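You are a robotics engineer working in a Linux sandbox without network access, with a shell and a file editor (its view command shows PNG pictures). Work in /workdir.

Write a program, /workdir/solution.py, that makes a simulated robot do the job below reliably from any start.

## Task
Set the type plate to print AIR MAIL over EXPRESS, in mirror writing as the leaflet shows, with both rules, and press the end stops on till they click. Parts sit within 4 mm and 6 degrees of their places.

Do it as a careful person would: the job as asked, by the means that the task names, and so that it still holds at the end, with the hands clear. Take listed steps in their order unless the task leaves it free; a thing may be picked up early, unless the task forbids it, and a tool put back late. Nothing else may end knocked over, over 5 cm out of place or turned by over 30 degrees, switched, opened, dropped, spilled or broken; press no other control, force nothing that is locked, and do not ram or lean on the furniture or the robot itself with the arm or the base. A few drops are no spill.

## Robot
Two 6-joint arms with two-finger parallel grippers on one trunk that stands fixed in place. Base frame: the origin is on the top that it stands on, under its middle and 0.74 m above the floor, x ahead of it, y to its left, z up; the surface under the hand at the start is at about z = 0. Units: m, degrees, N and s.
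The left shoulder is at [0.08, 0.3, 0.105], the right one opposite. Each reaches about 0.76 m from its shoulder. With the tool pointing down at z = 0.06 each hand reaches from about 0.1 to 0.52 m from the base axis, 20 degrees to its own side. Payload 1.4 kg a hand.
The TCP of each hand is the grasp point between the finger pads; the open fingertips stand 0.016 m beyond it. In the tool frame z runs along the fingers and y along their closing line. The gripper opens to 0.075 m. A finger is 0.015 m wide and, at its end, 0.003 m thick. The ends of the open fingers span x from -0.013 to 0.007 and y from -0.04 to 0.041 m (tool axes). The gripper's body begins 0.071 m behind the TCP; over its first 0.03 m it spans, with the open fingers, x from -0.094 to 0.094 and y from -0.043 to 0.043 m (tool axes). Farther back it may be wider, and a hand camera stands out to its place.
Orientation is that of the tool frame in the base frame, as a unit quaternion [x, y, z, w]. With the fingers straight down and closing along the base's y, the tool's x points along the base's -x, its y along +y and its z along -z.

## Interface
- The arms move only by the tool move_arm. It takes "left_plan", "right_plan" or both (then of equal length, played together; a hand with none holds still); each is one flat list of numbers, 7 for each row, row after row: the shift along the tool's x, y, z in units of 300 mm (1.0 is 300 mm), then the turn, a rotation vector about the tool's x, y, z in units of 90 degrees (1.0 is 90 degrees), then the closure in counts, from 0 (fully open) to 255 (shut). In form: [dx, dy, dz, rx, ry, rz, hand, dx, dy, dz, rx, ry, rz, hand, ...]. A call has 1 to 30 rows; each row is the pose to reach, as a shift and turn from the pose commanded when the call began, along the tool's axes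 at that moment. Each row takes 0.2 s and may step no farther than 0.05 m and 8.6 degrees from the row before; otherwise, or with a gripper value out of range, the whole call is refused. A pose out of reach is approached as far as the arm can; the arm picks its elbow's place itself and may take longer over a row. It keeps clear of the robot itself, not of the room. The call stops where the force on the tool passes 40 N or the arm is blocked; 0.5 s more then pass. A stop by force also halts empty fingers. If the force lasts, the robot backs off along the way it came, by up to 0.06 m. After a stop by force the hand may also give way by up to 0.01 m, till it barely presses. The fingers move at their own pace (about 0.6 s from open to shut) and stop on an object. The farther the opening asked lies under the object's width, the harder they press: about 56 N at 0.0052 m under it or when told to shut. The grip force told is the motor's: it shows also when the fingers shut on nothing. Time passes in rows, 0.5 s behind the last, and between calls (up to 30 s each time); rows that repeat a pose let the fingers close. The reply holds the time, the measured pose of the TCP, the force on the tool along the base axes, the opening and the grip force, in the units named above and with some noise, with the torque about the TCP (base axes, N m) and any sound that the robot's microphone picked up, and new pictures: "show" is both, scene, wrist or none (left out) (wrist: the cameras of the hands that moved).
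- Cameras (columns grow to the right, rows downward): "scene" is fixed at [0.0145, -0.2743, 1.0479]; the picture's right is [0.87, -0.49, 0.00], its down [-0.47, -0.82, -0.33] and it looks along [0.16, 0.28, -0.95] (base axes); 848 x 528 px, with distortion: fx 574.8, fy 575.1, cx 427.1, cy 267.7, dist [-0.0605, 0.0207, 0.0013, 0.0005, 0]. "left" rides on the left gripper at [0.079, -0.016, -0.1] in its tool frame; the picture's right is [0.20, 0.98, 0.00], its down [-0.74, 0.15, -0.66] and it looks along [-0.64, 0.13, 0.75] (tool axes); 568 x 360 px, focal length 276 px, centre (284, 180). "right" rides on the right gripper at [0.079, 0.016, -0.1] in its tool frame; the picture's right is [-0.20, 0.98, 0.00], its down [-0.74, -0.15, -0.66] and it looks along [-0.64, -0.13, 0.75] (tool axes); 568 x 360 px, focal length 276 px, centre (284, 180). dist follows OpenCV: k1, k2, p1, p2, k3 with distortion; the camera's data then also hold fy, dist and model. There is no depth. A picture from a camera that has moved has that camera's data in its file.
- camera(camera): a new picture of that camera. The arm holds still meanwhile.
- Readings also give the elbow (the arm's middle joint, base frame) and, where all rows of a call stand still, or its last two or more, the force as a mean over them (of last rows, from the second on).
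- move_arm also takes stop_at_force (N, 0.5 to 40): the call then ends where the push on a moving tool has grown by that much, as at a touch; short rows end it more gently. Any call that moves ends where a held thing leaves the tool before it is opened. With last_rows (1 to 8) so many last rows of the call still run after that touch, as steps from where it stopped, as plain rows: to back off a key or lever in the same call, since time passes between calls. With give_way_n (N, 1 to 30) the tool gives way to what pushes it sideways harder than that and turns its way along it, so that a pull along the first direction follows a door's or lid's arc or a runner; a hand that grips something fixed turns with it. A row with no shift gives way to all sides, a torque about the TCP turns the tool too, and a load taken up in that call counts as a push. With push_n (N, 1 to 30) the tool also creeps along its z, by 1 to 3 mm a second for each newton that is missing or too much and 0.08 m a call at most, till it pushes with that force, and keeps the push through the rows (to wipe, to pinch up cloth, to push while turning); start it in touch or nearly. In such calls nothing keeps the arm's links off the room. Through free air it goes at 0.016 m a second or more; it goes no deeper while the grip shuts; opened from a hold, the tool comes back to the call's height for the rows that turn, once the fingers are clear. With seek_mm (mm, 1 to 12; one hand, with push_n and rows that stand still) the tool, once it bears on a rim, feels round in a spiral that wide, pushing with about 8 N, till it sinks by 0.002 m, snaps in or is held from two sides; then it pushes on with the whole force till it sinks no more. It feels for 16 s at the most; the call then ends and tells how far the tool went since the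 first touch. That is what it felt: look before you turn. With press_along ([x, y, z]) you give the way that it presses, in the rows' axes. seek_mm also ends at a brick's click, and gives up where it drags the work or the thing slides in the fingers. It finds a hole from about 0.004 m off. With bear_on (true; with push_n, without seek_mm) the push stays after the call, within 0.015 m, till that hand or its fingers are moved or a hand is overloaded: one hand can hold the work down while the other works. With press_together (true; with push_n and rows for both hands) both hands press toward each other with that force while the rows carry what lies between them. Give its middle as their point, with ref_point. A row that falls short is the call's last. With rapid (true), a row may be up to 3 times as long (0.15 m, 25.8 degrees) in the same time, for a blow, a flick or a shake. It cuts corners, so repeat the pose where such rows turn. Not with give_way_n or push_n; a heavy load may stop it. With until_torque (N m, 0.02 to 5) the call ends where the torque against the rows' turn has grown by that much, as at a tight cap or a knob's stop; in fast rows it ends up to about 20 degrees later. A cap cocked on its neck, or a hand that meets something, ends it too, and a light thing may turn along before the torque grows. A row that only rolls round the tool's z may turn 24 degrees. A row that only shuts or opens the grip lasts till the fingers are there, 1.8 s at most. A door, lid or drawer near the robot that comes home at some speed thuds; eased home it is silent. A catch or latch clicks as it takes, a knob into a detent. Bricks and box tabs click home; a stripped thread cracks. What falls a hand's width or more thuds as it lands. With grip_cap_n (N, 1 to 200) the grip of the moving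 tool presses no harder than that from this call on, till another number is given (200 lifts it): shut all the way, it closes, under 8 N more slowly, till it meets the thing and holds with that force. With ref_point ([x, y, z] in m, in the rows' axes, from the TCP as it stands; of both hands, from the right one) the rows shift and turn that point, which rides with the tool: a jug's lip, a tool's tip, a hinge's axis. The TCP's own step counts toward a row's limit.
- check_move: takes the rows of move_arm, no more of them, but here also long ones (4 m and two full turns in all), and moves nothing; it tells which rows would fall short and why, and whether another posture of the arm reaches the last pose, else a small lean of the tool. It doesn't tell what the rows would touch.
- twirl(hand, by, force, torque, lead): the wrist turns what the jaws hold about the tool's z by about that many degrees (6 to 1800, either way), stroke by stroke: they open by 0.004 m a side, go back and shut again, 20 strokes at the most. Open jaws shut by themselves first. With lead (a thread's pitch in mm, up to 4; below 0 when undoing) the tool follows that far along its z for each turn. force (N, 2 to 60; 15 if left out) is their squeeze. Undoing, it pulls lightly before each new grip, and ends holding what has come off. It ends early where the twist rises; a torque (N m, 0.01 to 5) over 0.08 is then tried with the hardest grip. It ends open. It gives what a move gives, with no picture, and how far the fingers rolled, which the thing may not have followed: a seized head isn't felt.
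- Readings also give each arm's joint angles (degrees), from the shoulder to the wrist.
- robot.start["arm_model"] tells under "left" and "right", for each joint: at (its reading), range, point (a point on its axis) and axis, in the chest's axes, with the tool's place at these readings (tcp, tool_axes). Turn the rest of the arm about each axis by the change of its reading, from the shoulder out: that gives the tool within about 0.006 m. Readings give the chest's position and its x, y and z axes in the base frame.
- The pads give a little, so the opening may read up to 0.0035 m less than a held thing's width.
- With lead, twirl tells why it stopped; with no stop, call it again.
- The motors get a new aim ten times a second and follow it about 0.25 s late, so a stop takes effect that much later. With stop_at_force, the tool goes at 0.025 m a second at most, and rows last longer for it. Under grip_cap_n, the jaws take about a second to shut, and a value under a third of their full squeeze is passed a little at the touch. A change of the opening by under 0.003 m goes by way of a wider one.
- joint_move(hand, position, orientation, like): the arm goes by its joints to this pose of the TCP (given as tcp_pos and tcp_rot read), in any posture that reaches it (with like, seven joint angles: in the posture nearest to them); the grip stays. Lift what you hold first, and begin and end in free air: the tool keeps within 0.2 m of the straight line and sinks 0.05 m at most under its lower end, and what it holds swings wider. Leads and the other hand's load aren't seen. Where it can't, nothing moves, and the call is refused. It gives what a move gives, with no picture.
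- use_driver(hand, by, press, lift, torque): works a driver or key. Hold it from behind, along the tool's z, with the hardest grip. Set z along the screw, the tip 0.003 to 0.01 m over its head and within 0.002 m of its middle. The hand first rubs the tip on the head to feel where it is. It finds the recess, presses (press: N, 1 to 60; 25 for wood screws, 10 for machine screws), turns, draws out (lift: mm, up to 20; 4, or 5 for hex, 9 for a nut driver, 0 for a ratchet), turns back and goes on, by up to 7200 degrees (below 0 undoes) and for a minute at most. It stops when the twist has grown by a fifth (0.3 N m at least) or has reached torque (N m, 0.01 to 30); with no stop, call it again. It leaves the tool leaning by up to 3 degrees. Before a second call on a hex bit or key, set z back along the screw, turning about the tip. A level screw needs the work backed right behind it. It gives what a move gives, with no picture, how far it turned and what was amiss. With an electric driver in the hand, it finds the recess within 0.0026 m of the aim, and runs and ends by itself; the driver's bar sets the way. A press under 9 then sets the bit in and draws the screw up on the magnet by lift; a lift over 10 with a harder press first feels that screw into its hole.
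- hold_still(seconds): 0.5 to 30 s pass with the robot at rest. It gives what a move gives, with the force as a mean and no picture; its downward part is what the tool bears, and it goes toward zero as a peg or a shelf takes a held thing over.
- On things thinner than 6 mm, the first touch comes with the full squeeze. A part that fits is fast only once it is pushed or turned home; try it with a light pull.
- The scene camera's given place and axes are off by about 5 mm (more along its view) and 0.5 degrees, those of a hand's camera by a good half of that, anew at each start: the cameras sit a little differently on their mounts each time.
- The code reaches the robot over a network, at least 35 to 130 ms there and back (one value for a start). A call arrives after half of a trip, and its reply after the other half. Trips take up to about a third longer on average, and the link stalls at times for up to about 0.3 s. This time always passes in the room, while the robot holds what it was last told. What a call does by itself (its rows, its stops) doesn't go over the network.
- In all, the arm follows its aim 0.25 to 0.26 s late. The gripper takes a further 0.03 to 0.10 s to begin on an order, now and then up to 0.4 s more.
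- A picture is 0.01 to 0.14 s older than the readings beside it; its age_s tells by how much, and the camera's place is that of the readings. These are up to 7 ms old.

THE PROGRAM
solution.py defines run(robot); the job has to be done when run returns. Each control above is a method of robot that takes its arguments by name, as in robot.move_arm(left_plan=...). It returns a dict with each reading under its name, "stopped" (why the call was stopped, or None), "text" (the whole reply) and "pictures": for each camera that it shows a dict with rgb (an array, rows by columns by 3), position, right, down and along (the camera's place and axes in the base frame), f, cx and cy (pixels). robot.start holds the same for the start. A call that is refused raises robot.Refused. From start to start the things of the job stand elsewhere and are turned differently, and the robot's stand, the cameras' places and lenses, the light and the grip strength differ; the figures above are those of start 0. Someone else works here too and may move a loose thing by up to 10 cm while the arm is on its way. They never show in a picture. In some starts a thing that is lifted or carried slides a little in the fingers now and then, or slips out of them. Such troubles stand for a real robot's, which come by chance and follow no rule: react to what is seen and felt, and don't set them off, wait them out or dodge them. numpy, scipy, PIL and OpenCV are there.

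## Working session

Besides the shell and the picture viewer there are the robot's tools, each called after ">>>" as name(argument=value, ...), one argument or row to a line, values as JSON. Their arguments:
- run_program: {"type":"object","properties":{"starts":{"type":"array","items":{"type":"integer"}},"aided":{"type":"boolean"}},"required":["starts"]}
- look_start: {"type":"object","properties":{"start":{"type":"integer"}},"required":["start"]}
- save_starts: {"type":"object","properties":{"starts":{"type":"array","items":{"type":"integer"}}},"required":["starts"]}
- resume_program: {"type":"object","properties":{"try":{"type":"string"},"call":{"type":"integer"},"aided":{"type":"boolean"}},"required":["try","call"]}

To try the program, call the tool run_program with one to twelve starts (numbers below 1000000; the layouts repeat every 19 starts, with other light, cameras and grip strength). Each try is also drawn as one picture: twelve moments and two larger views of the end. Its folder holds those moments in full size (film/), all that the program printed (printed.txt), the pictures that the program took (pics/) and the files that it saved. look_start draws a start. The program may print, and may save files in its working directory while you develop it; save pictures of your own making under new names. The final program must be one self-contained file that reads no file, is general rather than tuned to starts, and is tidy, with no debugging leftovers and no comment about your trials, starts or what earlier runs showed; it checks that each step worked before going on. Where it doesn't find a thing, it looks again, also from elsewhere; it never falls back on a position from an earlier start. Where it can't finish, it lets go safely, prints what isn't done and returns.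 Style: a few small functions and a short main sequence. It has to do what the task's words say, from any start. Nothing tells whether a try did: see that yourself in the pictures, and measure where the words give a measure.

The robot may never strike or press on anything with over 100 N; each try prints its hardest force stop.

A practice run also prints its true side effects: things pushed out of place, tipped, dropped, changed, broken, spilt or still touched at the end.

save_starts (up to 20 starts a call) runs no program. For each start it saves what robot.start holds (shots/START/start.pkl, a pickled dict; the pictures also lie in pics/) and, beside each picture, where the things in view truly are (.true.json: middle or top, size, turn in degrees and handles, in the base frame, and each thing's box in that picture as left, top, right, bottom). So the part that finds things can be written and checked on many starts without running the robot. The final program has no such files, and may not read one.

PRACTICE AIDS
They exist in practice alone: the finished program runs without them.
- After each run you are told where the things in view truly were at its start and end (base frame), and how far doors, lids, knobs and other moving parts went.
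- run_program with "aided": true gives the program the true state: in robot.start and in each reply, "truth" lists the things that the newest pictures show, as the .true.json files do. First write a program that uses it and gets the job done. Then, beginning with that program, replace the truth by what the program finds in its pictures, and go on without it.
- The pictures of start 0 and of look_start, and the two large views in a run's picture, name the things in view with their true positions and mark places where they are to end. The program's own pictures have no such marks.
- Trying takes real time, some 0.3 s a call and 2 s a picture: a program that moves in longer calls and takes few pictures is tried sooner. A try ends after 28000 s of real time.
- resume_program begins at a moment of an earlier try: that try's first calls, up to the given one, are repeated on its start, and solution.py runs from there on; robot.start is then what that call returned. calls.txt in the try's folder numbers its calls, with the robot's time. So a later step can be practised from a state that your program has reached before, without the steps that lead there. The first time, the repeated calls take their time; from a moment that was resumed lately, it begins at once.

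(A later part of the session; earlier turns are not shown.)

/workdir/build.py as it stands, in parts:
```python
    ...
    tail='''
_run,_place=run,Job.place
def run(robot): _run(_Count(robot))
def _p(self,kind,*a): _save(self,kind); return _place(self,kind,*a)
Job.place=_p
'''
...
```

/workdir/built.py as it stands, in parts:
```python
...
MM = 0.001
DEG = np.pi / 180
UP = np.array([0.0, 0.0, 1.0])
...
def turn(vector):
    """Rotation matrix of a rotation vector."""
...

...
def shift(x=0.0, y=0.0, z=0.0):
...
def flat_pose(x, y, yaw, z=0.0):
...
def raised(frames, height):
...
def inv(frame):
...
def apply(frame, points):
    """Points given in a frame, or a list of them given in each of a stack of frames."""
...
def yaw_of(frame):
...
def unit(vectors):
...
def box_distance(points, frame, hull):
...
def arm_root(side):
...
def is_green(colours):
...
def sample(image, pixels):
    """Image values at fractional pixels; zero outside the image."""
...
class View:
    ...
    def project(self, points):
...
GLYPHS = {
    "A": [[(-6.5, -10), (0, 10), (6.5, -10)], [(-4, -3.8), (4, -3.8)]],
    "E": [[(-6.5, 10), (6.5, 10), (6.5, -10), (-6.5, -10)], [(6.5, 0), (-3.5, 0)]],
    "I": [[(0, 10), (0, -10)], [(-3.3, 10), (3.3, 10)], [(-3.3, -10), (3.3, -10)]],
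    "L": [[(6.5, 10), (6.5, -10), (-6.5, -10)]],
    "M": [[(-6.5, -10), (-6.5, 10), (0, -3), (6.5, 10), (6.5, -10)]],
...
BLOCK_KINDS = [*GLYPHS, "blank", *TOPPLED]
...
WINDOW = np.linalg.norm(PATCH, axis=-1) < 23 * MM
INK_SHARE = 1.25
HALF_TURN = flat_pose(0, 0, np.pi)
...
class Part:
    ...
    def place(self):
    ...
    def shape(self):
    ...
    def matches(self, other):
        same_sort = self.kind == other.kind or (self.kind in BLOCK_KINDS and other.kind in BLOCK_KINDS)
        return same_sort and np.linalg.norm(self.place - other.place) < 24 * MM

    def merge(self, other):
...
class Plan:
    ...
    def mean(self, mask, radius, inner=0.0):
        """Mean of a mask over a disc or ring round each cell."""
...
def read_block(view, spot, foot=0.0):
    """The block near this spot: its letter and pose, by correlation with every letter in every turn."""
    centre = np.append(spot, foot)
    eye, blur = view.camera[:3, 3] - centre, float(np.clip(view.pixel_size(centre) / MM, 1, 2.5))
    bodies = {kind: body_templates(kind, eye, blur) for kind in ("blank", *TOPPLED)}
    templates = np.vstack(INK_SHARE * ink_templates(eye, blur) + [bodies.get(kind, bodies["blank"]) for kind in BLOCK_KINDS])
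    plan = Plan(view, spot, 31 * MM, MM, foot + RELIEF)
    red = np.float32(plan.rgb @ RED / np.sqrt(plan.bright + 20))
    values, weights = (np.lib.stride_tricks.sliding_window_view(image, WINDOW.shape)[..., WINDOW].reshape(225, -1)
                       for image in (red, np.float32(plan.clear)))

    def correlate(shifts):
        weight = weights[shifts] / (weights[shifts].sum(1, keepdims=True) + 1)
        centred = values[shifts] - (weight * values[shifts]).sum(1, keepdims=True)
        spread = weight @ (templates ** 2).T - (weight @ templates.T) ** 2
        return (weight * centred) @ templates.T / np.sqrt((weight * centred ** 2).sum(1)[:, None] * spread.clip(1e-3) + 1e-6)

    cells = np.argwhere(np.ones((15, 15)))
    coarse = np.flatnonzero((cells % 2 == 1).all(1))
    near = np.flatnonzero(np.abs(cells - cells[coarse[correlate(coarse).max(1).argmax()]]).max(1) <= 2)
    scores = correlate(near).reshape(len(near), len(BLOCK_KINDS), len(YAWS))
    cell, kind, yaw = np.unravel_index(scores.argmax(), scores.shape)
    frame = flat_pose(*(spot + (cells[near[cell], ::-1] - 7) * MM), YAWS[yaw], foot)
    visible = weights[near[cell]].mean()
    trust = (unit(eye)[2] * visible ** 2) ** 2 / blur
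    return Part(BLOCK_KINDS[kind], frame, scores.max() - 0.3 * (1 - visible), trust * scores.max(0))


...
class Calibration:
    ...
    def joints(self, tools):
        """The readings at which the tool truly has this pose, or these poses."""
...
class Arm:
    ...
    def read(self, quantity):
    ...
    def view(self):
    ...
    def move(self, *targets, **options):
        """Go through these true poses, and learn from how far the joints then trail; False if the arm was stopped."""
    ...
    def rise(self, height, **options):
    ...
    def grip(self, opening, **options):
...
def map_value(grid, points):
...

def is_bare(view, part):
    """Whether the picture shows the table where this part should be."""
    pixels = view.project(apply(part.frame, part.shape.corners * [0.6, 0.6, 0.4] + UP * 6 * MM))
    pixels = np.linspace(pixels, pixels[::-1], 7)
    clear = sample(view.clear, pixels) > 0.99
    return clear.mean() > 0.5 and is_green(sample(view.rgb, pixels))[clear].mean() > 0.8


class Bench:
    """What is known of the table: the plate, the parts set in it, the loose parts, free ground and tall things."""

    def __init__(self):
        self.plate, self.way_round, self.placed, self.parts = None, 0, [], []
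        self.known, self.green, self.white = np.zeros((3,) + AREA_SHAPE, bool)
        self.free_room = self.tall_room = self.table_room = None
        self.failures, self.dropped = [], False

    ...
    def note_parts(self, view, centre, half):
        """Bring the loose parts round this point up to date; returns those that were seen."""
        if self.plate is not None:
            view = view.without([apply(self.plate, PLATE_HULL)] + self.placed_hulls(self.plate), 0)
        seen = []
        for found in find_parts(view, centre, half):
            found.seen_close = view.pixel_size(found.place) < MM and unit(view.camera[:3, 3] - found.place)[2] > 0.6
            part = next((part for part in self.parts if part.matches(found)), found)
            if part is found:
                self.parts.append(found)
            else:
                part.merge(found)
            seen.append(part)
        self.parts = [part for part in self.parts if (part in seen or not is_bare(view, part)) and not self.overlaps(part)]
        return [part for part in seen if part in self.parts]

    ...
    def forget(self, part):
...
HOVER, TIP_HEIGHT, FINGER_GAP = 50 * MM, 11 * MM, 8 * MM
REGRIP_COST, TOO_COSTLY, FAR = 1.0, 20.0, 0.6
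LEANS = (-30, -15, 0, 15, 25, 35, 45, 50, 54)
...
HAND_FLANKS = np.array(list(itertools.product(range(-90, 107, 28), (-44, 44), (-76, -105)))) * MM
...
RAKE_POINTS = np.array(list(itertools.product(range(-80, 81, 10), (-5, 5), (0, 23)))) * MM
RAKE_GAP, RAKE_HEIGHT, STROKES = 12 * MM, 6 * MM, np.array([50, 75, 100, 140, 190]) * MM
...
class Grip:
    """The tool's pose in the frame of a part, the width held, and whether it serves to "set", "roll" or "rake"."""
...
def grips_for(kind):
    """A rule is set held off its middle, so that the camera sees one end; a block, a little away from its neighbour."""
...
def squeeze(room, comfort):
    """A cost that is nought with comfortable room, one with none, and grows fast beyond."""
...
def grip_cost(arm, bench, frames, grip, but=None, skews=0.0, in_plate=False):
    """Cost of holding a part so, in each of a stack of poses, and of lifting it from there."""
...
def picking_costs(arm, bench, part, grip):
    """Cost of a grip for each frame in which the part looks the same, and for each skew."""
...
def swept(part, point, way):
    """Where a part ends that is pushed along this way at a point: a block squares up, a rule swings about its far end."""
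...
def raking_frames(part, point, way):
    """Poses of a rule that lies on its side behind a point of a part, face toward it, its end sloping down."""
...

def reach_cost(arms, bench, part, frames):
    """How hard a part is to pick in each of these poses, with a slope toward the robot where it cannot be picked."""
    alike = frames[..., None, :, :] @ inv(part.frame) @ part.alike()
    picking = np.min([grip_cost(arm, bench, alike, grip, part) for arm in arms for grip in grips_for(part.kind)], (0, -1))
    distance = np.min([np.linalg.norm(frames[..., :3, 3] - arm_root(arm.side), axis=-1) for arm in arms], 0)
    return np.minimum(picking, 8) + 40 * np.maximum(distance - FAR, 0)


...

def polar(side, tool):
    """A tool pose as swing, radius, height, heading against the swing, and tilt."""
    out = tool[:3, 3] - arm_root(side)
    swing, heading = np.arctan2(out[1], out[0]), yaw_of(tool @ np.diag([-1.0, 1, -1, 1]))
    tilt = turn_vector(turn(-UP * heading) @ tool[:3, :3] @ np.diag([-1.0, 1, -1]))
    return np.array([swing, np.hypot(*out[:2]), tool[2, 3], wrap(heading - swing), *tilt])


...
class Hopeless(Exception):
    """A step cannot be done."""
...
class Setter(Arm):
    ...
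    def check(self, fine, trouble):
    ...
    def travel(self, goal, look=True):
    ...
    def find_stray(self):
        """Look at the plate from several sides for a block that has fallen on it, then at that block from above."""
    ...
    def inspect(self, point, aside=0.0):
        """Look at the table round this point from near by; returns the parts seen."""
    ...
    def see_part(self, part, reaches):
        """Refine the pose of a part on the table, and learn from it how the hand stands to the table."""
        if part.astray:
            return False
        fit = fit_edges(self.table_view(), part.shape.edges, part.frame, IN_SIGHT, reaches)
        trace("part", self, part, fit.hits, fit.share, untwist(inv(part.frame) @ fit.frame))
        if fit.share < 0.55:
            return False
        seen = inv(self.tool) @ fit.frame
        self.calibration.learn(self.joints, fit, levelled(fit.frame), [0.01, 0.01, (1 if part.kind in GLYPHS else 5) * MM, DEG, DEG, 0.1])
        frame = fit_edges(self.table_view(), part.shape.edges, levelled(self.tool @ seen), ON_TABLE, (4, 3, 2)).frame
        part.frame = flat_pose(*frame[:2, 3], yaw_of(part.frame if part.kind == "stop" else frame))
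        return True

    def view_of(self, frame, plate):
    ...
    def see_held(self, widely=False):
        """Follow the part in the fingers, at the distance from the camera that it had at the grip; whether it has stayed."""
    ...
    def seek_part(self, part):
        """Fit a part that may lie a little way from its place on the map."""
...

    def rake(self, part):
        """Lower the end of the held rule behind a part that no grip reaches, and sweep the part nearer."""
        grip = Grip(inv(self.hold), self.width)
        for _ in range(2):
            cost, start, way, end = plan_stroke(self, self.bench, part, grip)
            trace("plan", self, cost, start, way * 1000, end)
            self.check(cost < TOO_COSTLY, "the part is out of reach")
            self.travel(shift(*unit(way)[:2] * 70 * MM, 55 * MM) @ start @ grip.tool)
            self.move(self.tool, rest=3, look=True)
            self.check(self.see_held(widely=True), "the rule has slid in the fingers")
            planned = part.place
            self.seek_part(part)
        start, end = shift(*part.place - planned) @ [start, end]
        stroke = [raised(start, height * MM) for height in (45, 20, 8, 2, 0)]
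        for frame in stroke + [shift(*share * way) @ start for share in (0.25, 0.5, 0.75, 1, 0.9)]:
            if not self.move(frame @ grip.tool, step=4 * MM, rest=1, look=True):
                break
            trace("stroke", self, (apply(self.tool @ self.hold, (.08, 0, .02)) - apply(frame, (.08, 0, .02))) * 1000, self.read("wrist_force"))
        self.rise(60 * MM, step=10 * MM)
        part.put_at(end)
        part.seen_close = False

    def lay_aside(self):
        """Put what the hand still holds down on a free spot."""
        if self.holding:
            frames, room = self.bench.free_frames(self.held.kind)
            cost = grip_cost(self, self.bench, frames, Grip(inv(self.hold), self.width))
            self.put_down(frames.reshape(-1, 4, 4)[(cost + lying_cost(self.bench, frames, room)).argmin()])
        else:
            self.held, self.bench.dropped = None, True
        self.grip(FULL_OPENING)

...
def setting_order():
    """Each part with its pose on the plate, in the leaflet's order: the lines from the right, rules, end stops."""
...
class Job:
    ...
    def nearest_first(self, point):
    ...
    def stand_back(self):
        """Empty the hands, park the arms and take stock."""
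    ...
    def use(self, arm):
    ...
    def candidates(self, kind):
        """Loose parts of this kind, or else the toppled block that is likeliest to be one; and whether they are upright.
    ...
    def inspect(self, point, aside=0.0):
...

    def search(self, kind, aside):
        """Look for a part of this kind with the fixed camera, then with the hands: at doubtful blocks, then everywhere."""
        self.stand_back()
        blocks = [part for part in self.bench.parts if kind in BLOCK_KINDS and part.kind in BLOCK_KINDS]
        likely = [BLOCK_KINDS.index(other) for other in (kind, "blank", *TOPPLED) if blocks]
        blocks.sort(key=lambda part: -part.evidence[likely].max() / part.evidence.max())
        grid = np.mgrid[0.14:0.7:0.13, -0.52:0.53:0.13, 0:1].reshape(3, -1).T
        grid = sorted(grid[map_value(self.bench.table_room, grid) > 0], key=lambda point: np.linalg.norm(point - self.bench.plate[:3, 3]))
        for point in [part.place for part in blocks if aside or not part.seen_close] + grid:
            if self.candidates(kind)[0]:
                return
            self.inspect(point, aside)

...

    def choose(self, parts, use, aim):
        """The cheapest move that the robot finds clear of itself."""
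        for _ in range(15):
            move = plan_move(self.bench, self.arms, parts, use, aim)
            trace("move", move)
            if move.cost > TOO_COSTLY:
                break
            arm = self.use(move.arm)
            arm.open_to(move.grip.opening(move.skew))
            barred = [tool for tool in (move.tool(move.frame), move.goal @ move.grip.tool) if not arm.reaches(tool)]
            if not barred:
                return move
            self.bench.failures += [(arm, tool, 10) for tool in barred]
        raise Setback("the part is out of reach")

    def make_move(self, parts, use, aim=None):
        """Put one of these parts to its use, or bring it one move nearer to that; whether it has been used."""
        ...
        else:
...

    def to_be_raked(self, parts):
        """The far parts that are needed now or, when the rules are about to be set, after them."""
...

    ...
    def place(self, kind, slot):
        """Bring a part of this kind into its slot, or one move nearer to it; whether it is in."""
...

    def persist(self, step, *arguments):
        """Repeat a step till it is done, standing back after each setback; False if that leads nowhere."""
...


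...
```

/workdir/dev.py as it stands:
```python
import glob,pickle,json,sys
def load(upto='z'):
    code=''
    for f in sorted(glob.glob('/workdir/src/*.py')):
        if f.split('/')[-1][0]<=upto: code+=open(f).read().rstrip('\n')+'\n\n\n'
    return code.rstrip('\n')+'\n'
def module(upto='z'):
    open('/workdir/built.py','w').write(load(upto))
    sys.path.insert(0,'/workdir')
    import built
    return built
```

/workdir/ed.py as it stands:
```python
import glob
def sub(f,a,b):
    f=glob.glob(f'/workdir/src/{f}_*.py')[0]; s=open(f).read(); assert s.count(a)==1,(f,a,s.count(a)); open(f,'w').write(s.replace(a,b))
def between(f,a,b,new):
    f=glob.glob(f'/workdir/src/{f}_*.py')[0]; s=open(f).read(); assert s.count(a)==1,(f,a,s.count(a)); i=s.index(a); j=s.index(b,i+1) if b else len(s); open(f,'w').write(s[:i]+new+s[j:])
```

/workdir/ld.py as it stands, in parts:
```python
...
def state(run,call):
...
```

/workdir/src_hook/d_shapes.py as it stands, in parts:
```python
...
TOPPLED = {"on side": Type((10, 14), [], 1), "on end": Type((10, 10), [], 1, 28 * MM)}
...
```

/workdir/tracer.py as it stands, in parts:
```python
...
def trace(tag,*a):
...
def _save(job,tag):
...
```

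```bash
cd /workdir && cp -r src src_bak5 && cat > p5.py <<'EOF'
from ed import *
sub('i','REGRIP_COST, TOO_COSTLY, FAR = 1.0, 20.0, 0.6','REGRIP_COST, TOO_COSTLY, EASY_REACH = 1.0, 20.0, 0.58')
between('i','def reach_cost(','def polar(','''def overreach(arms, points):
    """How far these points lie beyond the easy reach of the nearer arm."""
    return np.maximum(np.min([np.linalg.norm((points - arm_root(arm.side))[..., :2], axis=-1) for arm in arms], 0) - EASY_REACH, 0)


def out_of_reach(arms, bench, part):
    """Whether a part lies too far off for any grip; a stop, which has no second chance, must be well within reach."""
    costs = (picking_costs(arm, bench, part, grip).min() for arm in arms for grip in grips_for(part.kind))
    return overreach(arms, part.place) > 30 * MM and min(costs) > (4 if part.kind == "stop" else 8)


def plan_stroke(arm, bench, part, grip):
    """The best stroke to sweep a part nearer: its cost, the rule's first pose, its way, and where the part ends."""
    ends = apply(part.frame, np.outer([-1, 1], [55 * MM * (part.kind == "rule"), 0, 0]))
    point = min(ends, key=lambda end: np.linalg.norm(end - arm_root(arm.side)))
    headings = polar(arm.side, shift(*point))[0] + np.radians(range(-80, 81, 10))
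    ways = np.array([turn(UP * heading) @ (-length, 0, 0) for heading in headings for length in STROKES])
    shares = np.linspace(0, 1, 7)
    path = np.array([[swept(part, point, share * way) for way in ways] for share in shares[1:]])
    outline = apply(path, part.shape.outline)
    room = np.minimum(bench.room(outline, part), map_value(bench.table_room, outline) - 20 * MM).min(-1)
    cost = 30 * overreach([arm], point + ways) + 6 * squeeze(room.min(0), 20 * MM) + 3 * squeeze(room[-1], 70 * MM)
    rakes = np.array([raking_frames(part, point, way) for way in ways])
    stroke = np.array([[shift(*share * (way + RAKE_GAP * unit(way))) for way in ways] for share in shares])[:, :, None] @ rakes
    points = np.concatenate([apply(stroke, RAKE_POINTS), apply(stroke @ grip.tool, HAND_FLANKS)], -2)
    room = np.minimum(bench.room(points, part).min(0), box_distance(points[0], part.frame, part.shape.hull)).min(-1)
    cost = cost[:, None] + 6 * squeeze(room, 16 * MM) + grip_cost(arm, bench, stroke[::3], grip, in_plate=True).max(0)
    way, rake = np.unravel_index(cost.argmin(), cost.shape)
    return cost.min(), rakes[way, rake], ways[way] + RAKE_GAP * unit(ways[way]), path[-1, way]


''')
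between('j','    def rake(self, part):','    def lay_aside','''    def sweep(self, frames):
        """Take the held rule through these poses, lower by as much as its end has stayed too high."""
        lower = 0.0
        for frame in frames:
            if not self.move(raised(frame, -lower) @ inv(self.hold), step=4 * MM, rest=1):
                break
            aimed, reached = apply(np.array([frame, self.tool @ self.hold]), self.held.shape.hull)[..., 2].min(-1)
            trace("stroke", self, 1000 * lower, (apply(self.tool @ self.hold, (.08, 0, .02)) - apply(frame, (.08, 0, .02))) * 1000, self.read("wrist_force"))
            lower = max(0.7 * lower + reached - aimed, 0.0)
        self.rise(60 * MM, step=10 * MM)

    def rake(self, part):
        """Lower the end of the held rule behind a part that no grip reaches, and sweep the part nearer."""
        for _ in range(2):
            cost, start, way, end = plan_stroke(self, self.bench, part, Grip(inv(self.hold), self.width))
            trace("plan", self, cost, start, way * 1000, end)
            self.check(cost < TOO_COSTLY, "the part is out of reach")
            self.travel(shift(*unit(way)[:2] * 90 * MM, 75 * MM) @ start @ inv(self.hold))
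            self.move(self.tool, rest=3, look=True)
            self.check(self.see_held(widely=True), "the rule has slid in the fingers")
            planned = part.place
            self.seek_part(part)
        start, end = shift(*part.place - planned) @ [start, end]
        self.sweep([raised(start, height * MM) for height in (45, 20, 8, 0, 0, 0)]
                   + [shift(*share * way) @ start for share in (0.15, 0.3, 0.45, 0.6, 0.8, 1, 0.9)])
        self.bench.forget(part)
        part.frame = end

''')
sub('j','''        part.frame = flat_pose(*frame[:2, 3], yaw_of(part.frame if part.kind == "stop" else frame))
''','''        part.frame = flat_pose(*frame[:2, 3], yaw_of(part.frame if part.kind == "stop" else frame))
        part.seen_close = True
''')
sub('e','''    cell, kind, yaw = np.unravel_index(scores.argmax(), scores.shape)
''','''    scores[:, -len(TOPPLED):] -= 0.1 * (unit(eye)[2] < STEEP)
    cell, kind, yaw = np.unravel_index(scores.argmax(), scores.shape)
''')
sub('e','INK_SHARE = 1.25','INK_SHARE, STEEP = 1.25, 0.6')
sub('h','found.place)[2] > 0.6','found.place)[2] > STEEP')
sub('e','''        return same_sort and np.linalg.norm(self.place - other.place) < 24 * MM
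''','''        return same_sort and np.linalg.norm(apply(inv(self.frame), other.place) / [2 if self.kind == "rule" else 1, 1, 1]) < 24 * MM
''')
between('h','def is_bare(','class Bench','''def is_bare(view, part):
    """Whether the picture shows the table where this part should be; a rule may lie a little to either side."""
    half = part.shape.half * 0.6 + [0, 12 * MM * (part.kind == "rule")]
    grid = np.stack(np.meshgrid(*np.linspace(-half, half, 9).T, [6 * MM, 15 * MM]), -1).reshape(-1, 3)
    pixels = view.project(apply(part.frame, grid))
    clear = sample(view.clear, pixels) > 0.99
    return clear.mean() > 0.5 and is_green(sample(view.rgb, pixels))[clear].mean() > 0.8


''')
EOF
python3 p5.py && sed -n 1,212p src/d_shapes.py | grep -n "class Shape" -A42
```

```text
(no output)
```

```bash
cd /workdir && cat src/d_shapes.py
```

```text
# ---------------------------------------------------------------- shapes of the parts, the plate and the hand

BODY, RELIEF, STROKE, BEVEL = 20 * MM, 23 * MM, 1.75 * MM, 0.3 * MM
BOWL = [(6.5, -10), (6.5, 10), (-3.3, 10), (-6.5, 7), (-6.5, 2), (-3.3, -0.8), (6.5, -0.8)]
GLYPHS = {
    "A": [[(-6.5, -10), (0, 10), (6.5, -10)], [(-4, -3.8), (4, -3.8)]],
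    "E": [[(-6.5, 10), (6.5, 10), (6.5, -10), (-6.5, -10)], [(6.5, 0), (-3.5, 0)]],
    "I": [[(0, 10), (0, -10)], [(-3.3, 10), (3.3, 10)], [(-3.3, -10), (3.3, -10)]],
    "L": [[(6.5, 10), (6.5, -10), (-6.5, -10)]],
    "M": [[(-6.5, -10), (-6.5, 10), (0, -3), (6.5, 10), (6.5, -10)]],
    "N": [[(6.5, -10), (6.5, 10), (-6.5, -10), (-6.5, 10)]],
    "P": [BOWL],
    "R": [BOWL, [(0, -0.8), (-6.5, -10)]],
    "S": [[(-6.5, 7), (-3.3, 10), (3.3, 10), (6.5, 7), (6.5, 3), (-6.5, -3), (-6.5, -7), (-3.3, -10), (3.3, -10),
           (6.5, -7)]],
    "T": [[(-6.5, 10), (6.5, 10)], [(0, 10), (0, -10)]],
    "X": [[(-6.5, -10), (6.5, 10)], [(6.5, -10), (-6.5, 10)]],
}
QUADRANTS = np.array([[1.0, -1, 0], [1, 1, 0], [-1, 1, 0], [-1, -1, 0]])
FACES = np.array([[1.0, 0, 0], [0, 1, 0], [-1, 0, 0], [0, -1, 0]])


def box(half_x, half_y, low, high):
    return np.vstack([QUADRANTS * [half_x, half_y, 0] + UP * z for z in (low, high)])


def foot_outline(half):
    foot = box(*half, 0, 0)[:4]
    return np.linspace(foot, np.roll(foot, 1, 0), 5).reshape(-1, 3)


class Type:
    """A wooden block or rule with raised red strokes; its frame lies in the middle of its foot."""

    def __init__(self, half, lines, turns, height=BODY):
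        self.half, self.height, self.turns = np.array(half) * MM, height, turns
        self.strokes = [np.array(pair) * MM for line in lines for pair in zip(line, line[1:])]
        self.corners, self.outline = box(*self.half, 0, height), foot_outline(self.half)
        self.hull = box(*self.half, 0, RELIEF if lines else height)
        self.ink_edges = self.stroke_edges()

    def ink_distance(self, points):
        distance = np.full(points.shape[:-1], 1.0)
        for a, b in self.strokes:
            along, local = unit(b - a), points[..., :2] - (a + b) / 2
            beyond = np.abs(local @ along) - np.linalg.norm(b - a) / 2 + 0.3 * MM
            distance = np.minimum(distance, np.maximum(beyond, np.abs(local @ [-along[1], along[0]])) - STROKE)
        return distance

    def stroke_edges(self):
        rows = [np.zeros((0, 12))]
        for a, b in self.strokes:
            a, b = np.append(a, RELIEF - BEVEL), np.append(b, RELIEF - BEVEL)
            for outward in np.cross(UP, unit(b - a)) * [[1], [-1]]:
                side = outward * (STROKE - 0.2 * MM)
                rows.append(edge(a + side, b + side, outward, RED, self.half[0] / 10 + 3 * MM))
        rows = np.vstack(rows)
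        return rows[self.ink_distance(rows[:, :3] + 1.6 * MM * rows[:, 6:9]) > 1.2 * MM]

    def behind_ink(self, points, eye):
        """Whether the raised strokes stand between these points on the shoulder and the eye."""
        sight = eye - points
        steps = sight * (RELIEF - BODY) / np.maximum(sight[:, 2:], 0.01)
        return self.ink_distance(points + np.linspace(0, 1, 5)[:, None, None] * steps).min(0) < 0.7 * MM

    def edges(self, eye):
        """Edges that can be seen from this point."""
        foot, sides, shoulder = self.corners[:4] - QUADRANTS * [0.2 * MM, 0, 0], [], []
        facing = ((eye - foot) * FACES).sum(1) > 0
        for i, j in zip(range(4), (1, 2, 3, 0)):
            inset, step = unit(foot[j] - foot[i]) * 1.5 * MM, max(np.linalg.norm(foot[j] - foot[i]) / 24, 3.5 * MM)
            a, b, top = foot[i] + inset, foot[j] - inset, UP * (self.height - BEVEL)
            if facing[i]:
                sides.append(edge(a, b, FACES[i] - UP, WARM, step))
                sides.append(edge(a + top - UP * 2 * BEVEL, b + top - UP * 2 * BEVEL, FACES[i] - UP, BRIGHT, 2 * step))
            else:
                shoulder.append(edge(a + top, b + top, FACES[i], WARM, step))
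            if facing[i] != facing[j]:
                sides.append(edge(foot[j] + UP * 1.5 * MM, foot[j] + top - UP * 1.7 * MM, FACES[i] + FACES[j], WARM, 2.5 * MM))
        shoulder, ink = np.vstack(shoulder), self.ink_edges.copy()
        toward = ((eye - ink[:, :3]) * ink[:, 6:9]).sum(1) > 0
        beyond = ink[:, :3] - (eye - ink[:, :3]) * (RELIEF - BODY) / max(eye[2] - RELIEF, 0.01) * ~toward[:, None]
        covered = self.behind_ink(beyond + 1.6 * MM * ink[:, 6:9], eye)
        ink[toward, 2] -= 0.9 * MM
        return np.vstack(sides + [shoulder[~self.behind_ink(shoulder[:, :3], eye)], ink[~covered]])


class EndStop:
    """A black cylinder with a hole underneath."""

    def __init__(self, radius, height):
        self.half, self.height, self.turns = np.array([radius, radius]), height, 12
        angles = np.arange(24) * np.pi / 12
        self.ring = np.column_stack([np.cos(angles), np.sin(angles), 0 * angles])
        self.outline = self.ring * radius
        self.hull = self.corners = np.vstack([self.ring * radius, self.ring * radius + UP * height])

    def edges(self, eye):
        radius, rows = self.half[0], []
        for outward in self.ring:
            rim, span = outward * radius, np.cross(UP, outward) * radius / 8
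            facing = unit((eye - rim)[:2]) @ outward[:2]
            if facing > 0.15:
                rows.append(edge(rim - span, rim + span, outward - UP, -BRIGHT))
            elif facing < -0.15:
                rows.append(edge(rim - span + UP * self.height, rim + span + UP * self.height, outward, -BRIGHT))
        grazing = np.arccos(radius / max(np.linalg.norm(eye[:2]), 1.01 * radius))
        for sign in (1, -1):
            outward = turn(UP * sign * grazing) @ unit(eye * [1, 1, 0])
            rim = outward * radius
            rows.append(edge(rim + UP * 2 * MM, rim + UP * (self.height - 2 * MM), outward, -BRIGHT))
        return np.vstack(rows)


SHAPES = {letter: Type((10, 14), lines, 2 if letter in "INSX" else 1) for letter, lines in GLYPHS.items()}
SHAPES["blank"] = Type((10, 14), [], 2)
# A toppled block has its letter on the side toward -x.
TOPPLED = {"on side": Type((10, 14), [], 1), "on end": Type((10, 10), [], 1, 28 * MM)}
SHAPES.update(TOPPLED)
SHAPES["rule"] = Type((80, 5), [[(-76.5, 0), (76.5, 0)]], 2)
SHAPES["stop"] = EndStop(10.5 * MM, 20 * MM)

# The plate's frame lies on the table under its middle: x along the lines, y toward the upper line.
PLATE_HALF, PLATE_TOP, PLATE_FLOOR = np.array([104, 82.1]) * MM, 16 * MM, 9 * MM
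CHANNELS = np.array([[-94.4, 92.3, 26, 14.1], [-84.2, 82.2, -26, 14.1],
                     [-80.15, 80.15, 68, 5.1], [-80.15, 80.15, -68, 5.1]]) * MM
PINS, PIN_HEIGHT = np.array([[-82.2, 26], [-72.0, -26]]) * MM, 12 * MM
PITCH = 20.0 * MM
PLATE_HULL = box(*PLATE_HALF, 0, PLATE_TOP)


def plate_outline(eye):
    """The plate's outline against the table as seen from this point."""
    rows = []
    for a, b, outward in zip(PLATE_HULL, np.roll(PLATE_HULL[:4], -1, 0), FACES):
        lift = UP * (5 * MM if (eye - a) @ outward > 0 else PLATE_TOP)
        rows.append(edge(a + lift, b + lift, outward, NOT_GREEN, 7 * MM)[1:-1])
    return np.vstack(rows)


def plate_edges(eye):
    """The edges of the plate's top and of its channels as seen from this point."""
    rows = []
    for i, outward in enumerate(FACES):
        a, b = PLATE_HULL[4 + i], PLATE_HULL[4 + (i + 1) % 4]
        drop, contrast = (UP * 0.5 * MM, BRIGHT) if (eye - a) @ outward > 0.06 * eye[2] else (0, NOT_GREEN)
        rows.append(edge(a - drop, b - drop, outward, contrast, (6 + 3 * (i % 2)) * MM)[1:-1])
    return np.vstack(rows + [channel_edges(eye, *channel) for channel in CHANNELS])


def channel_edges(eye, left, right, middle, half):
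    """The upper and lower edges of the dark walls that face the eye, and the rims of those that face away."""
    corners, rows = QUADRANTS * [(right - left) / 2, half, 0] + [(left + right) / 2, middle, 0], []
    for i, outward in enumerate(FACES):
        a, b = corners[i], corners[(i + 1) % 4]
        inset, step = unit(b - a) * 1.5 * MM, 10 * MM if i % 2 else min(half / 3, 4 * MM)
        upper, lower, rim = (edge(a + inset + offset, b - inset + offset, way, contrast, step) for offset, way, contrast in (
            (UP * (PLATE_TOP - 0.85 * MM) + outward * 0.25 * MM, UP, -BRIGHT),
            (UP * (PLATE_FLOOR + 0.6 * MM) - outward * 0.25 * MM, -UP, -BRIGHT),
            (UP * PLATE_TOP + outward * MM, -outward, BRIGHT)))
        sight = eye - upper[:, :3]
        slope, broad = (sight @ outward) / sight[:, 2], -(sight @ outward) > 1.3 * (sight ** 2).sum(1)
        rows += [upper[broad], lower[broad & ((i % 2 == 0) | (-slope * 6 * MM < 2 * half - 3 * MM))]]
        if i % 2 == 0:
            rows.append(rim[slope > 0.15])
    return np.vstack(rows)


# Finger outline in the tool frame: x, distance outward from the pad, z.
FINGER_TIP, FINGER_KNEE, FINGER_ROOT, BACK_TIP, BACK_ROOT = np.array(
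    [[6.71, 2.59, 14.92], [6.96, 7.37, -12.27], [7.53, 23.76, -52.78], [-5.66, -0.33, 14.01], [-45.5, 1.48, -30.99]]) * MM
FINGER_HULLS = [np.array(points) * MM for points in (
    [[7, 2.6, 16], [7, -0.4, 16], [-5.5, -0.4, 16], [-5.5, 2.6, 16], [7, 7.4, -12], [7, 1, -12], [-29, 1, -12]],
    [[7, 7.4, -12], [7, 1, -12], [-29, 1, -12], [8, 25, -53], [8, 25, -75], [8, 2, -75], [-70, 2, -60], [-70, 25, -60]])]
PALM = box(0.045, 0.05, -0.1, -0.066) - [0.04, 0, 0]
CAMERA_HULL = box(0.055, 0.03, -0.135, -0.085) + [0.055, 0, 0]
ARM_FOOT = box(0.07, 0.08, 0, 0.1) - [0.025, 0, 0]
FULL_OPENING = 75 * MM


def on_finger(points, sign, opening):
    return points * [1, sign, 1] + [0, sign * opening / 2, 0]


def hand_bodies(opening):
    return [on_finger(hull, sign, opening) for hull in FINGER_HULLS for sign in (1, -1)] + [PALM]


def open_finger_edges(_eye):
    rows = []
    for sign in (1, -1):
        tip, knee, root, back_tip, back_root = on_finger(
            np.array([FINGER_TIP, FINGER_KNEE, FINGER_ROOT, BACK_TIP, BACK_ROOT]), sign, FULL_OPENING)
        rows += [edge(tip, knee, (0, sign, 0), -BRIGHT)[1:], edge(knee, root, (0, sign, 0), -BRIGHT)[1:-2],
                 edge(back_tip, back_root, (-0.3, -sign, 0.2), -BRIGHT)[1:-4]]
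    return np.vstack(rows)


def camera_mount(side):
    """Nominal pose of a hand's camera in the tool frame."""
    axes = [[0.2030 * side, -0.7387, -0.6427], [0.9792, 0.1536 * side, 0.1328 * side], [0, -0.6563, 0.7545]]
    return pose(Rotation.from_matrix(axes).as_matrix(), (0.0786, -0.0164 * side, -0.1001))


def arm_bodies(side, joints):
    """Rough convex hulls round the links of an arm."""
    frames = link_frames(side, joints)
    spine = [arm_root(side) - 0.08 * UP, frames[1][:3, 3], frames[2][:3, 3], apply(frames[2], (0.05, 0, 0.055)),
             frames[3][:3, 3], frames[4][:3, 3], apply(frames[5], (0.07, 0, 0))]
    knob = np.vstack([box(0.028, 0.028, -0.028, 0.028), 0.048 * np.eye(3), -0.048 * np.eye(3)])
    hand = hand_bodies(FULL_OPENING) + [CAMERA_HULL]
    return [np.vstack([knob + a, knob + b]) for a, b in zip(spine, spine[1:])] + [apply(frames[6], h) for h in hand]
```

```bash
cd /workdir && cat > p5.py <<'EOF'
from ed import *
between('k','    def search(self, kind, aside):','    def choose(','''    def search(self, kind, count, aside):
        """Look for parts of this kind with the fixed camera, then with the hands: at doubtful blocks, then everywhere."""
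        self.stand_back()
        blocks = [part for part in self.bench.parts if kind in BLOCK_KINDS and part.kind in BLOCK_KINDS]
        likely = [BLOCK_KINDS.index(other) for other in (kind, "blank", *TOPPLED) if blocks]
        blocks.sort(key=lambda part: -part.evidence[likely].max() / part.evidence.max())
        grid = np.mgrid[0.14:0.7:0.13, -0.52:0.53:0.13, 0:1].reshape(3, -1).T
        grid = sorted(grid[map_value(self.bench.table_room, grid) > 0], key=lambda point: np.linalg.norm(point - self.bench.plate[:3, 3]))
        for point in [part.place for part in blocks if aside or not part.seen_close] + grid:
            if len(self.candidates(kind)[0]) >= count:
                return
            self.inspect(point, aside)

    def find(self, kind, count=1):
        for aside in (0, 50 * DEG, -50 * DEG):
            if len(self.candidates(kind)[0]) < count:
                self.search(kind, count, aside)
            if len(self.candidates(kind)[0]) >= count:
                return self.candidates(kind)
        raise Hopeless(f"no {kind} is found")

''')
between('k','    def to_be_raked(','    def persist(','''    def to_be_raked(self, kinds):
        """A far part that is needed next or, when the rules are about to be set, after them."""
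        needed = kinds if kinds[0] == "rule" else kinds[:1]
        for kind in dict.fromkeys(needed):
            parts = self.find(kind, needed.count(kind))[0]
            far = [part for part in parts if out_of_reach(self.arms, self.bench, part)]
            if len(parts) - len(far) < needed.count(kind) and kinds.count("rule") > (kind == "rule"):
                return min(far, key=lambda part: overreach(self.arms, part.place))
        return None

    def rake(self, part, rules):
        """Sweep a far part nearer with another one of these rules; a letter is read from near by first."""
        kind = part.kind
        if kind in GLYPHS:
            self.inspect(part.place)
        if part in self.bench.parts and part.kind == kind and self.make_move([rule for rule in rules if rule is not part], "rake", part):
            self.stand_back()
            self.inspect(part.place)

    def steps_left(self):
        return setting_order()[len(self.bench.placed):]

    def place_next(self):
        """Bring the next part into its slot, or one move nearer to it; whether it is in."""
        kinds, slots = zip(*self.steps_left())
        stray = self.bench.dropped and self.use(self.nearest_first(self.bench.plate[:3, 3])[0]).find_stray()
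        self.bench.dropped = bool(stray)
        far = not stray and self.to_be_raked(kinds)
        if far:
            self.rake(far, self.find("rule", kinds.count("rule"))[0])
            return False
        parts, upright = ([stray], False) if stray else self.find(kinds[0])
        return self.make_move(parts, "set" if upright else "roll", slots[0]) and upright

''')
between('k','    def persist(',None,'''    def persist(self, step):
        """Repeat a step till it is done, standing back after each setback; False if that leads nowhere."""
        troubled = False
        for _ in range(24):
            try:
                if troubled:
                    troubled = not self.stand_back()
                if step():
                    return True
            except (Setback, self.robot.Refused) as trouble:
                print(f"Setback: {trouble}.")
                trace("setback", trouble)
                troubled = True
            except Hopeless as trouble:
                print(f"Giving up: {trouble}.")
                break
        return False


def run(robot):
    job = Job(robot)
    going = job.persist(job.prepare)
    while going and job.steps_left():
        going = job.persist(job.place_next)
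    job.persist(job.stand_back)
    print("The plate is set." if going else "Not set: " + ", ".join(kind for kind, _ in job.steps_left()))
''')
sub('k','def make_move(self, parts, use, aim=None):','def make_move(self, parts, use, aim):')
s=open('build.py').read()
s=s.replace("_run,_place=run,Job.place","_run,_place=run,Job.place_next").replace("def _p(self,kind,*a): _save(self,kind); return _place(self,kind,*a)\nJob.place=_p","def _p(self): _save(self,self.steps_left()[0][0]); return _place(self)\nJob.place_next=_p")
open('build.py','w').write(s)
EOF
python3 p5.py && cat > t70.py <<'EOF'
from ld import *
import time
np.set_printoptions(precision=3,suppress=True)
job=state('045',99); b=job.bench
for p in b.parts:
    if p.place[0]>.6: p.frame=shift(.011,.004)@p.frame
print([(p.kind,p.place[:2].round(3).tolist()) for p in b.parts])
for kind in ('blank','S','rule','stop'):
    p=max([p for p in b.parts if p.kind==kind],key=lambda p:p.place[0])
    if kind=='S':
        for k in 'MAILEXPRE': b.forget([q for q in b.parts if q.kind==k][0])
        b.forget(min([q for q in b.parts if q.kind=='S'],key=lambda p:p.place[0]))
    g=[g for g in grips_for('rule') if g.use=='rake'][0]
    for k in range(3):
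        t=time.time(); o=out_of_reach(job.arms,b,p); c=min(picking_costs(a,b,p,g).min() for a in job.arms for g in grips_for(p.kind)); print(p.kind,'out',o,round(c,2))
        if not o: break
        R=[plan_stroke(a,b,p,g) for a in job.arms]; i=int(np.argmin([r[0] for r in R])); c,F,w,E=R[i]; a=job.arms[i]; T=F@g.tool
        room=min(b.room(apply(shift(*s*w)@F,RAKE_POINTS),p).min() for s in np.linspace(0,1,9))
        print(' ',p.kind,p.place[:2],a.name,np.round([r[0] for r in R],1),'slope',round(-np.arcsin(F[2,0])/DEG),'way',w[:2],'end',E[:2,3],np.round(a.calibration.joints(T)/DEG),'room',round(room*1000),'endroom',round(b.room(apply(E,p.shape.outline),p).min()*1000),round(time.time()-t,1))
        p.frame=E
    if kind in('blank','S'): b.forget(p)
EOF
python3 t70.py
```

```text
[('rule', [0.342, 0.216]), ('rule', [0.797, 0.204]), ('S', [0.585, -0.221]), ('blank', [0.811, -0.114]), ('M', [0.304, -0.01]), ('S', [0.706, 0.01]), ('E', [0.263, 0.038]), ('T', [0.676, 0.055]), ('E', [0.362, 0.072]), ('L', [0.196, 0.086]), ('M', [0.617, 0.12]), ('A', [0.075, 0.145]), ('R', [0.126, 0.168]), ('X', [0.477, 0.181]), ('P', [0.655, 0.221]), ('I', [0.447, 0.234]), ('stop', [0.092, 0.015]), ('stop', [0.711, 0.108])]
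blank out True 1000.0
  blank [ 0.811 -0.114] right [1004.1    3.1] slope 24 way [-0.181  0.089] end [ 0.64 -0.03] [   9.   59.  -21.  -22.   -3. -101.] room 35 endroom 45 2.1
blank out False 0.78
S out True 27.31
  S [0.706 0.01 ] right [3.8 3.1] slope 30 way [-0.05  -0.196] end [ 0.659 -0.174] [ 25.  46.  -3. -24.  21. 109.] room 7 endroom 115 1.1
S out False 0.36
rule out True 1000.0
  rule [0.797 0.204] left [4.1 9.7] slope 18 way [-0.055  0.067] end [0.763 0.233] [ -15.   49.    6.  -41.   -5. -105.] room 9 endroom 99 1.1
rule out False 0.96
stop out False 1.29
```

```bash
cd /workdir && python3 build.py resume 045 99
```

```text
2048 lines
```

>>> resume_program(
  try="runs/045_start16",
  call=99,
)

```text
start 16: the program ran to its end; ended at 1285 s after 596 calls; force stops 0; side effects: none; picture: runs/055_start16/film.png
truly, at the start (base frame, m): type plate middle [0.49, 0.032, 0.011], turned 91.0 degrees; letter a type block middle [0.206, 0.236, 0.012], turned -17.0 degrees; letter i type block middle [0.455, 0.239, 0.012], turned 77.0 degrees; letter r type block middle [0.153, 0.02, 0.012], turned 70.0 degrees; blank type block middle [0.811, -0.113, 0.01], turned 24.0 degrees; letter m type block middle [0.31, -0.005, 0.012], turned 78.0 degrees; letter a type block middle [0.078, 0.15, 0.012], turned 82.0 degrees; letter i type block middle [0.255, -0.174, 0.012], turned 149.0 degrees; letter l type block middle [0.201, 0.09, 0.012], turned 147.0 degrees; letter e type block middle [0.368, 0.077, 0.012], turned 161.0 degrees; letter x type block middle [0.476, 0.184, 0.012], turned -173.0 degrees; letter p type block middle [0.655, 0.223, 0.012], turned -165.0 degrees; letter r type block middle [0.132, 0.172, 0.012],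 turned -152.0 degrees; letter e type block middle [0.269, 0.043, 0.012], turned 105.0 degrees; letter s type block middle [0.705, 0.012, 0.012], turned -3.0 degrees; letter s type block middle [0.592, -0.215, 0.012], turned -141.0 degrees
truly, at the end (base frame, m): type plate middle [0.49, 0.032, 0.011], turned 91.0 degrees; letter a type block middle [0.462, 0.114, 0.021], turned 91.0 degrees; letter i type block middle [0.465, -0.006, 0.021], turned -89.0 degrees; letter r type block middle [0.463, 0.074, 0.021], turned 91.0 degrees; blank type block middle [0.463, 0.054, 0.019], turned -89.0 degrees; letter m type block middle [0.464, 0.034, 0.021], turned 91.0 degrees; letter a type block middle [0.465, 0.014, 0.021], turned 91.0 degrees; letter i type block middle [0.463, 0.094, 0.021], turned 91.0 degrees; letter l type block middle [0.465, -0.027, 0.021], turned 91.0 degrees; letter e type block middle [0.516, 0.025, 0.021], turned 91.0 degrees; letter x type block middle [0.515, 0.085, 0.021], turned 91.0 degrees; letter p type block middle [0.515, 0.065, 0.021], turned 91.0 degrees; letter r type block middle [0.515, 0.045, 0.021], turned 91.0 degrees; letter e type block middle [0.515, 0.105, 0.021], turned 91.0 degrees; letter s type block middle [0.517, -0.016, 0.021], turned 92.0 degrees; letter s type block middle [0.517, 0.005, 0.021], turned -89.0 degrees
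Setback: the part is not the one expected.
Setback: the hand does not get to the part.
Setback: the part is not the one expected.
Setback: the part is not the one expected.
Setback: the hand does not get to the part.
Setback: the part is not where it was.
Setback: the hand does not get to the part.
Setback: the part lies otherwise.
Setback: the part lies otherwise.
Setback: the part is out of reach.
Setback: the part is out of reach.
Setback: the part is out of reach.
Setback: the part is out of reach.
Setback: the part is out of reach.
Setback: the part is out of reach.
Setback: the part is out of reach.
Setback: the part is out of reach.
Setback: the part is out of reach.
Setback: the part is out of reach.
Setback: the part is out of reach.
Setback: the part is out of reach.
Setback: the part is out of reach.
Setback: the part is out of reach.
Setback: the part is out of reach.
Setback: the part is out of reach.
Setback: the part is out of reach.
Setback: the part is out of reach.
Setback: the part is out of reach.
Setback: the part is out of reach.
Setback: the part is out of reach.
Setback: the part is out of reach.
Setback: the part is out of reach.
Not set: rule, stop, stop
```

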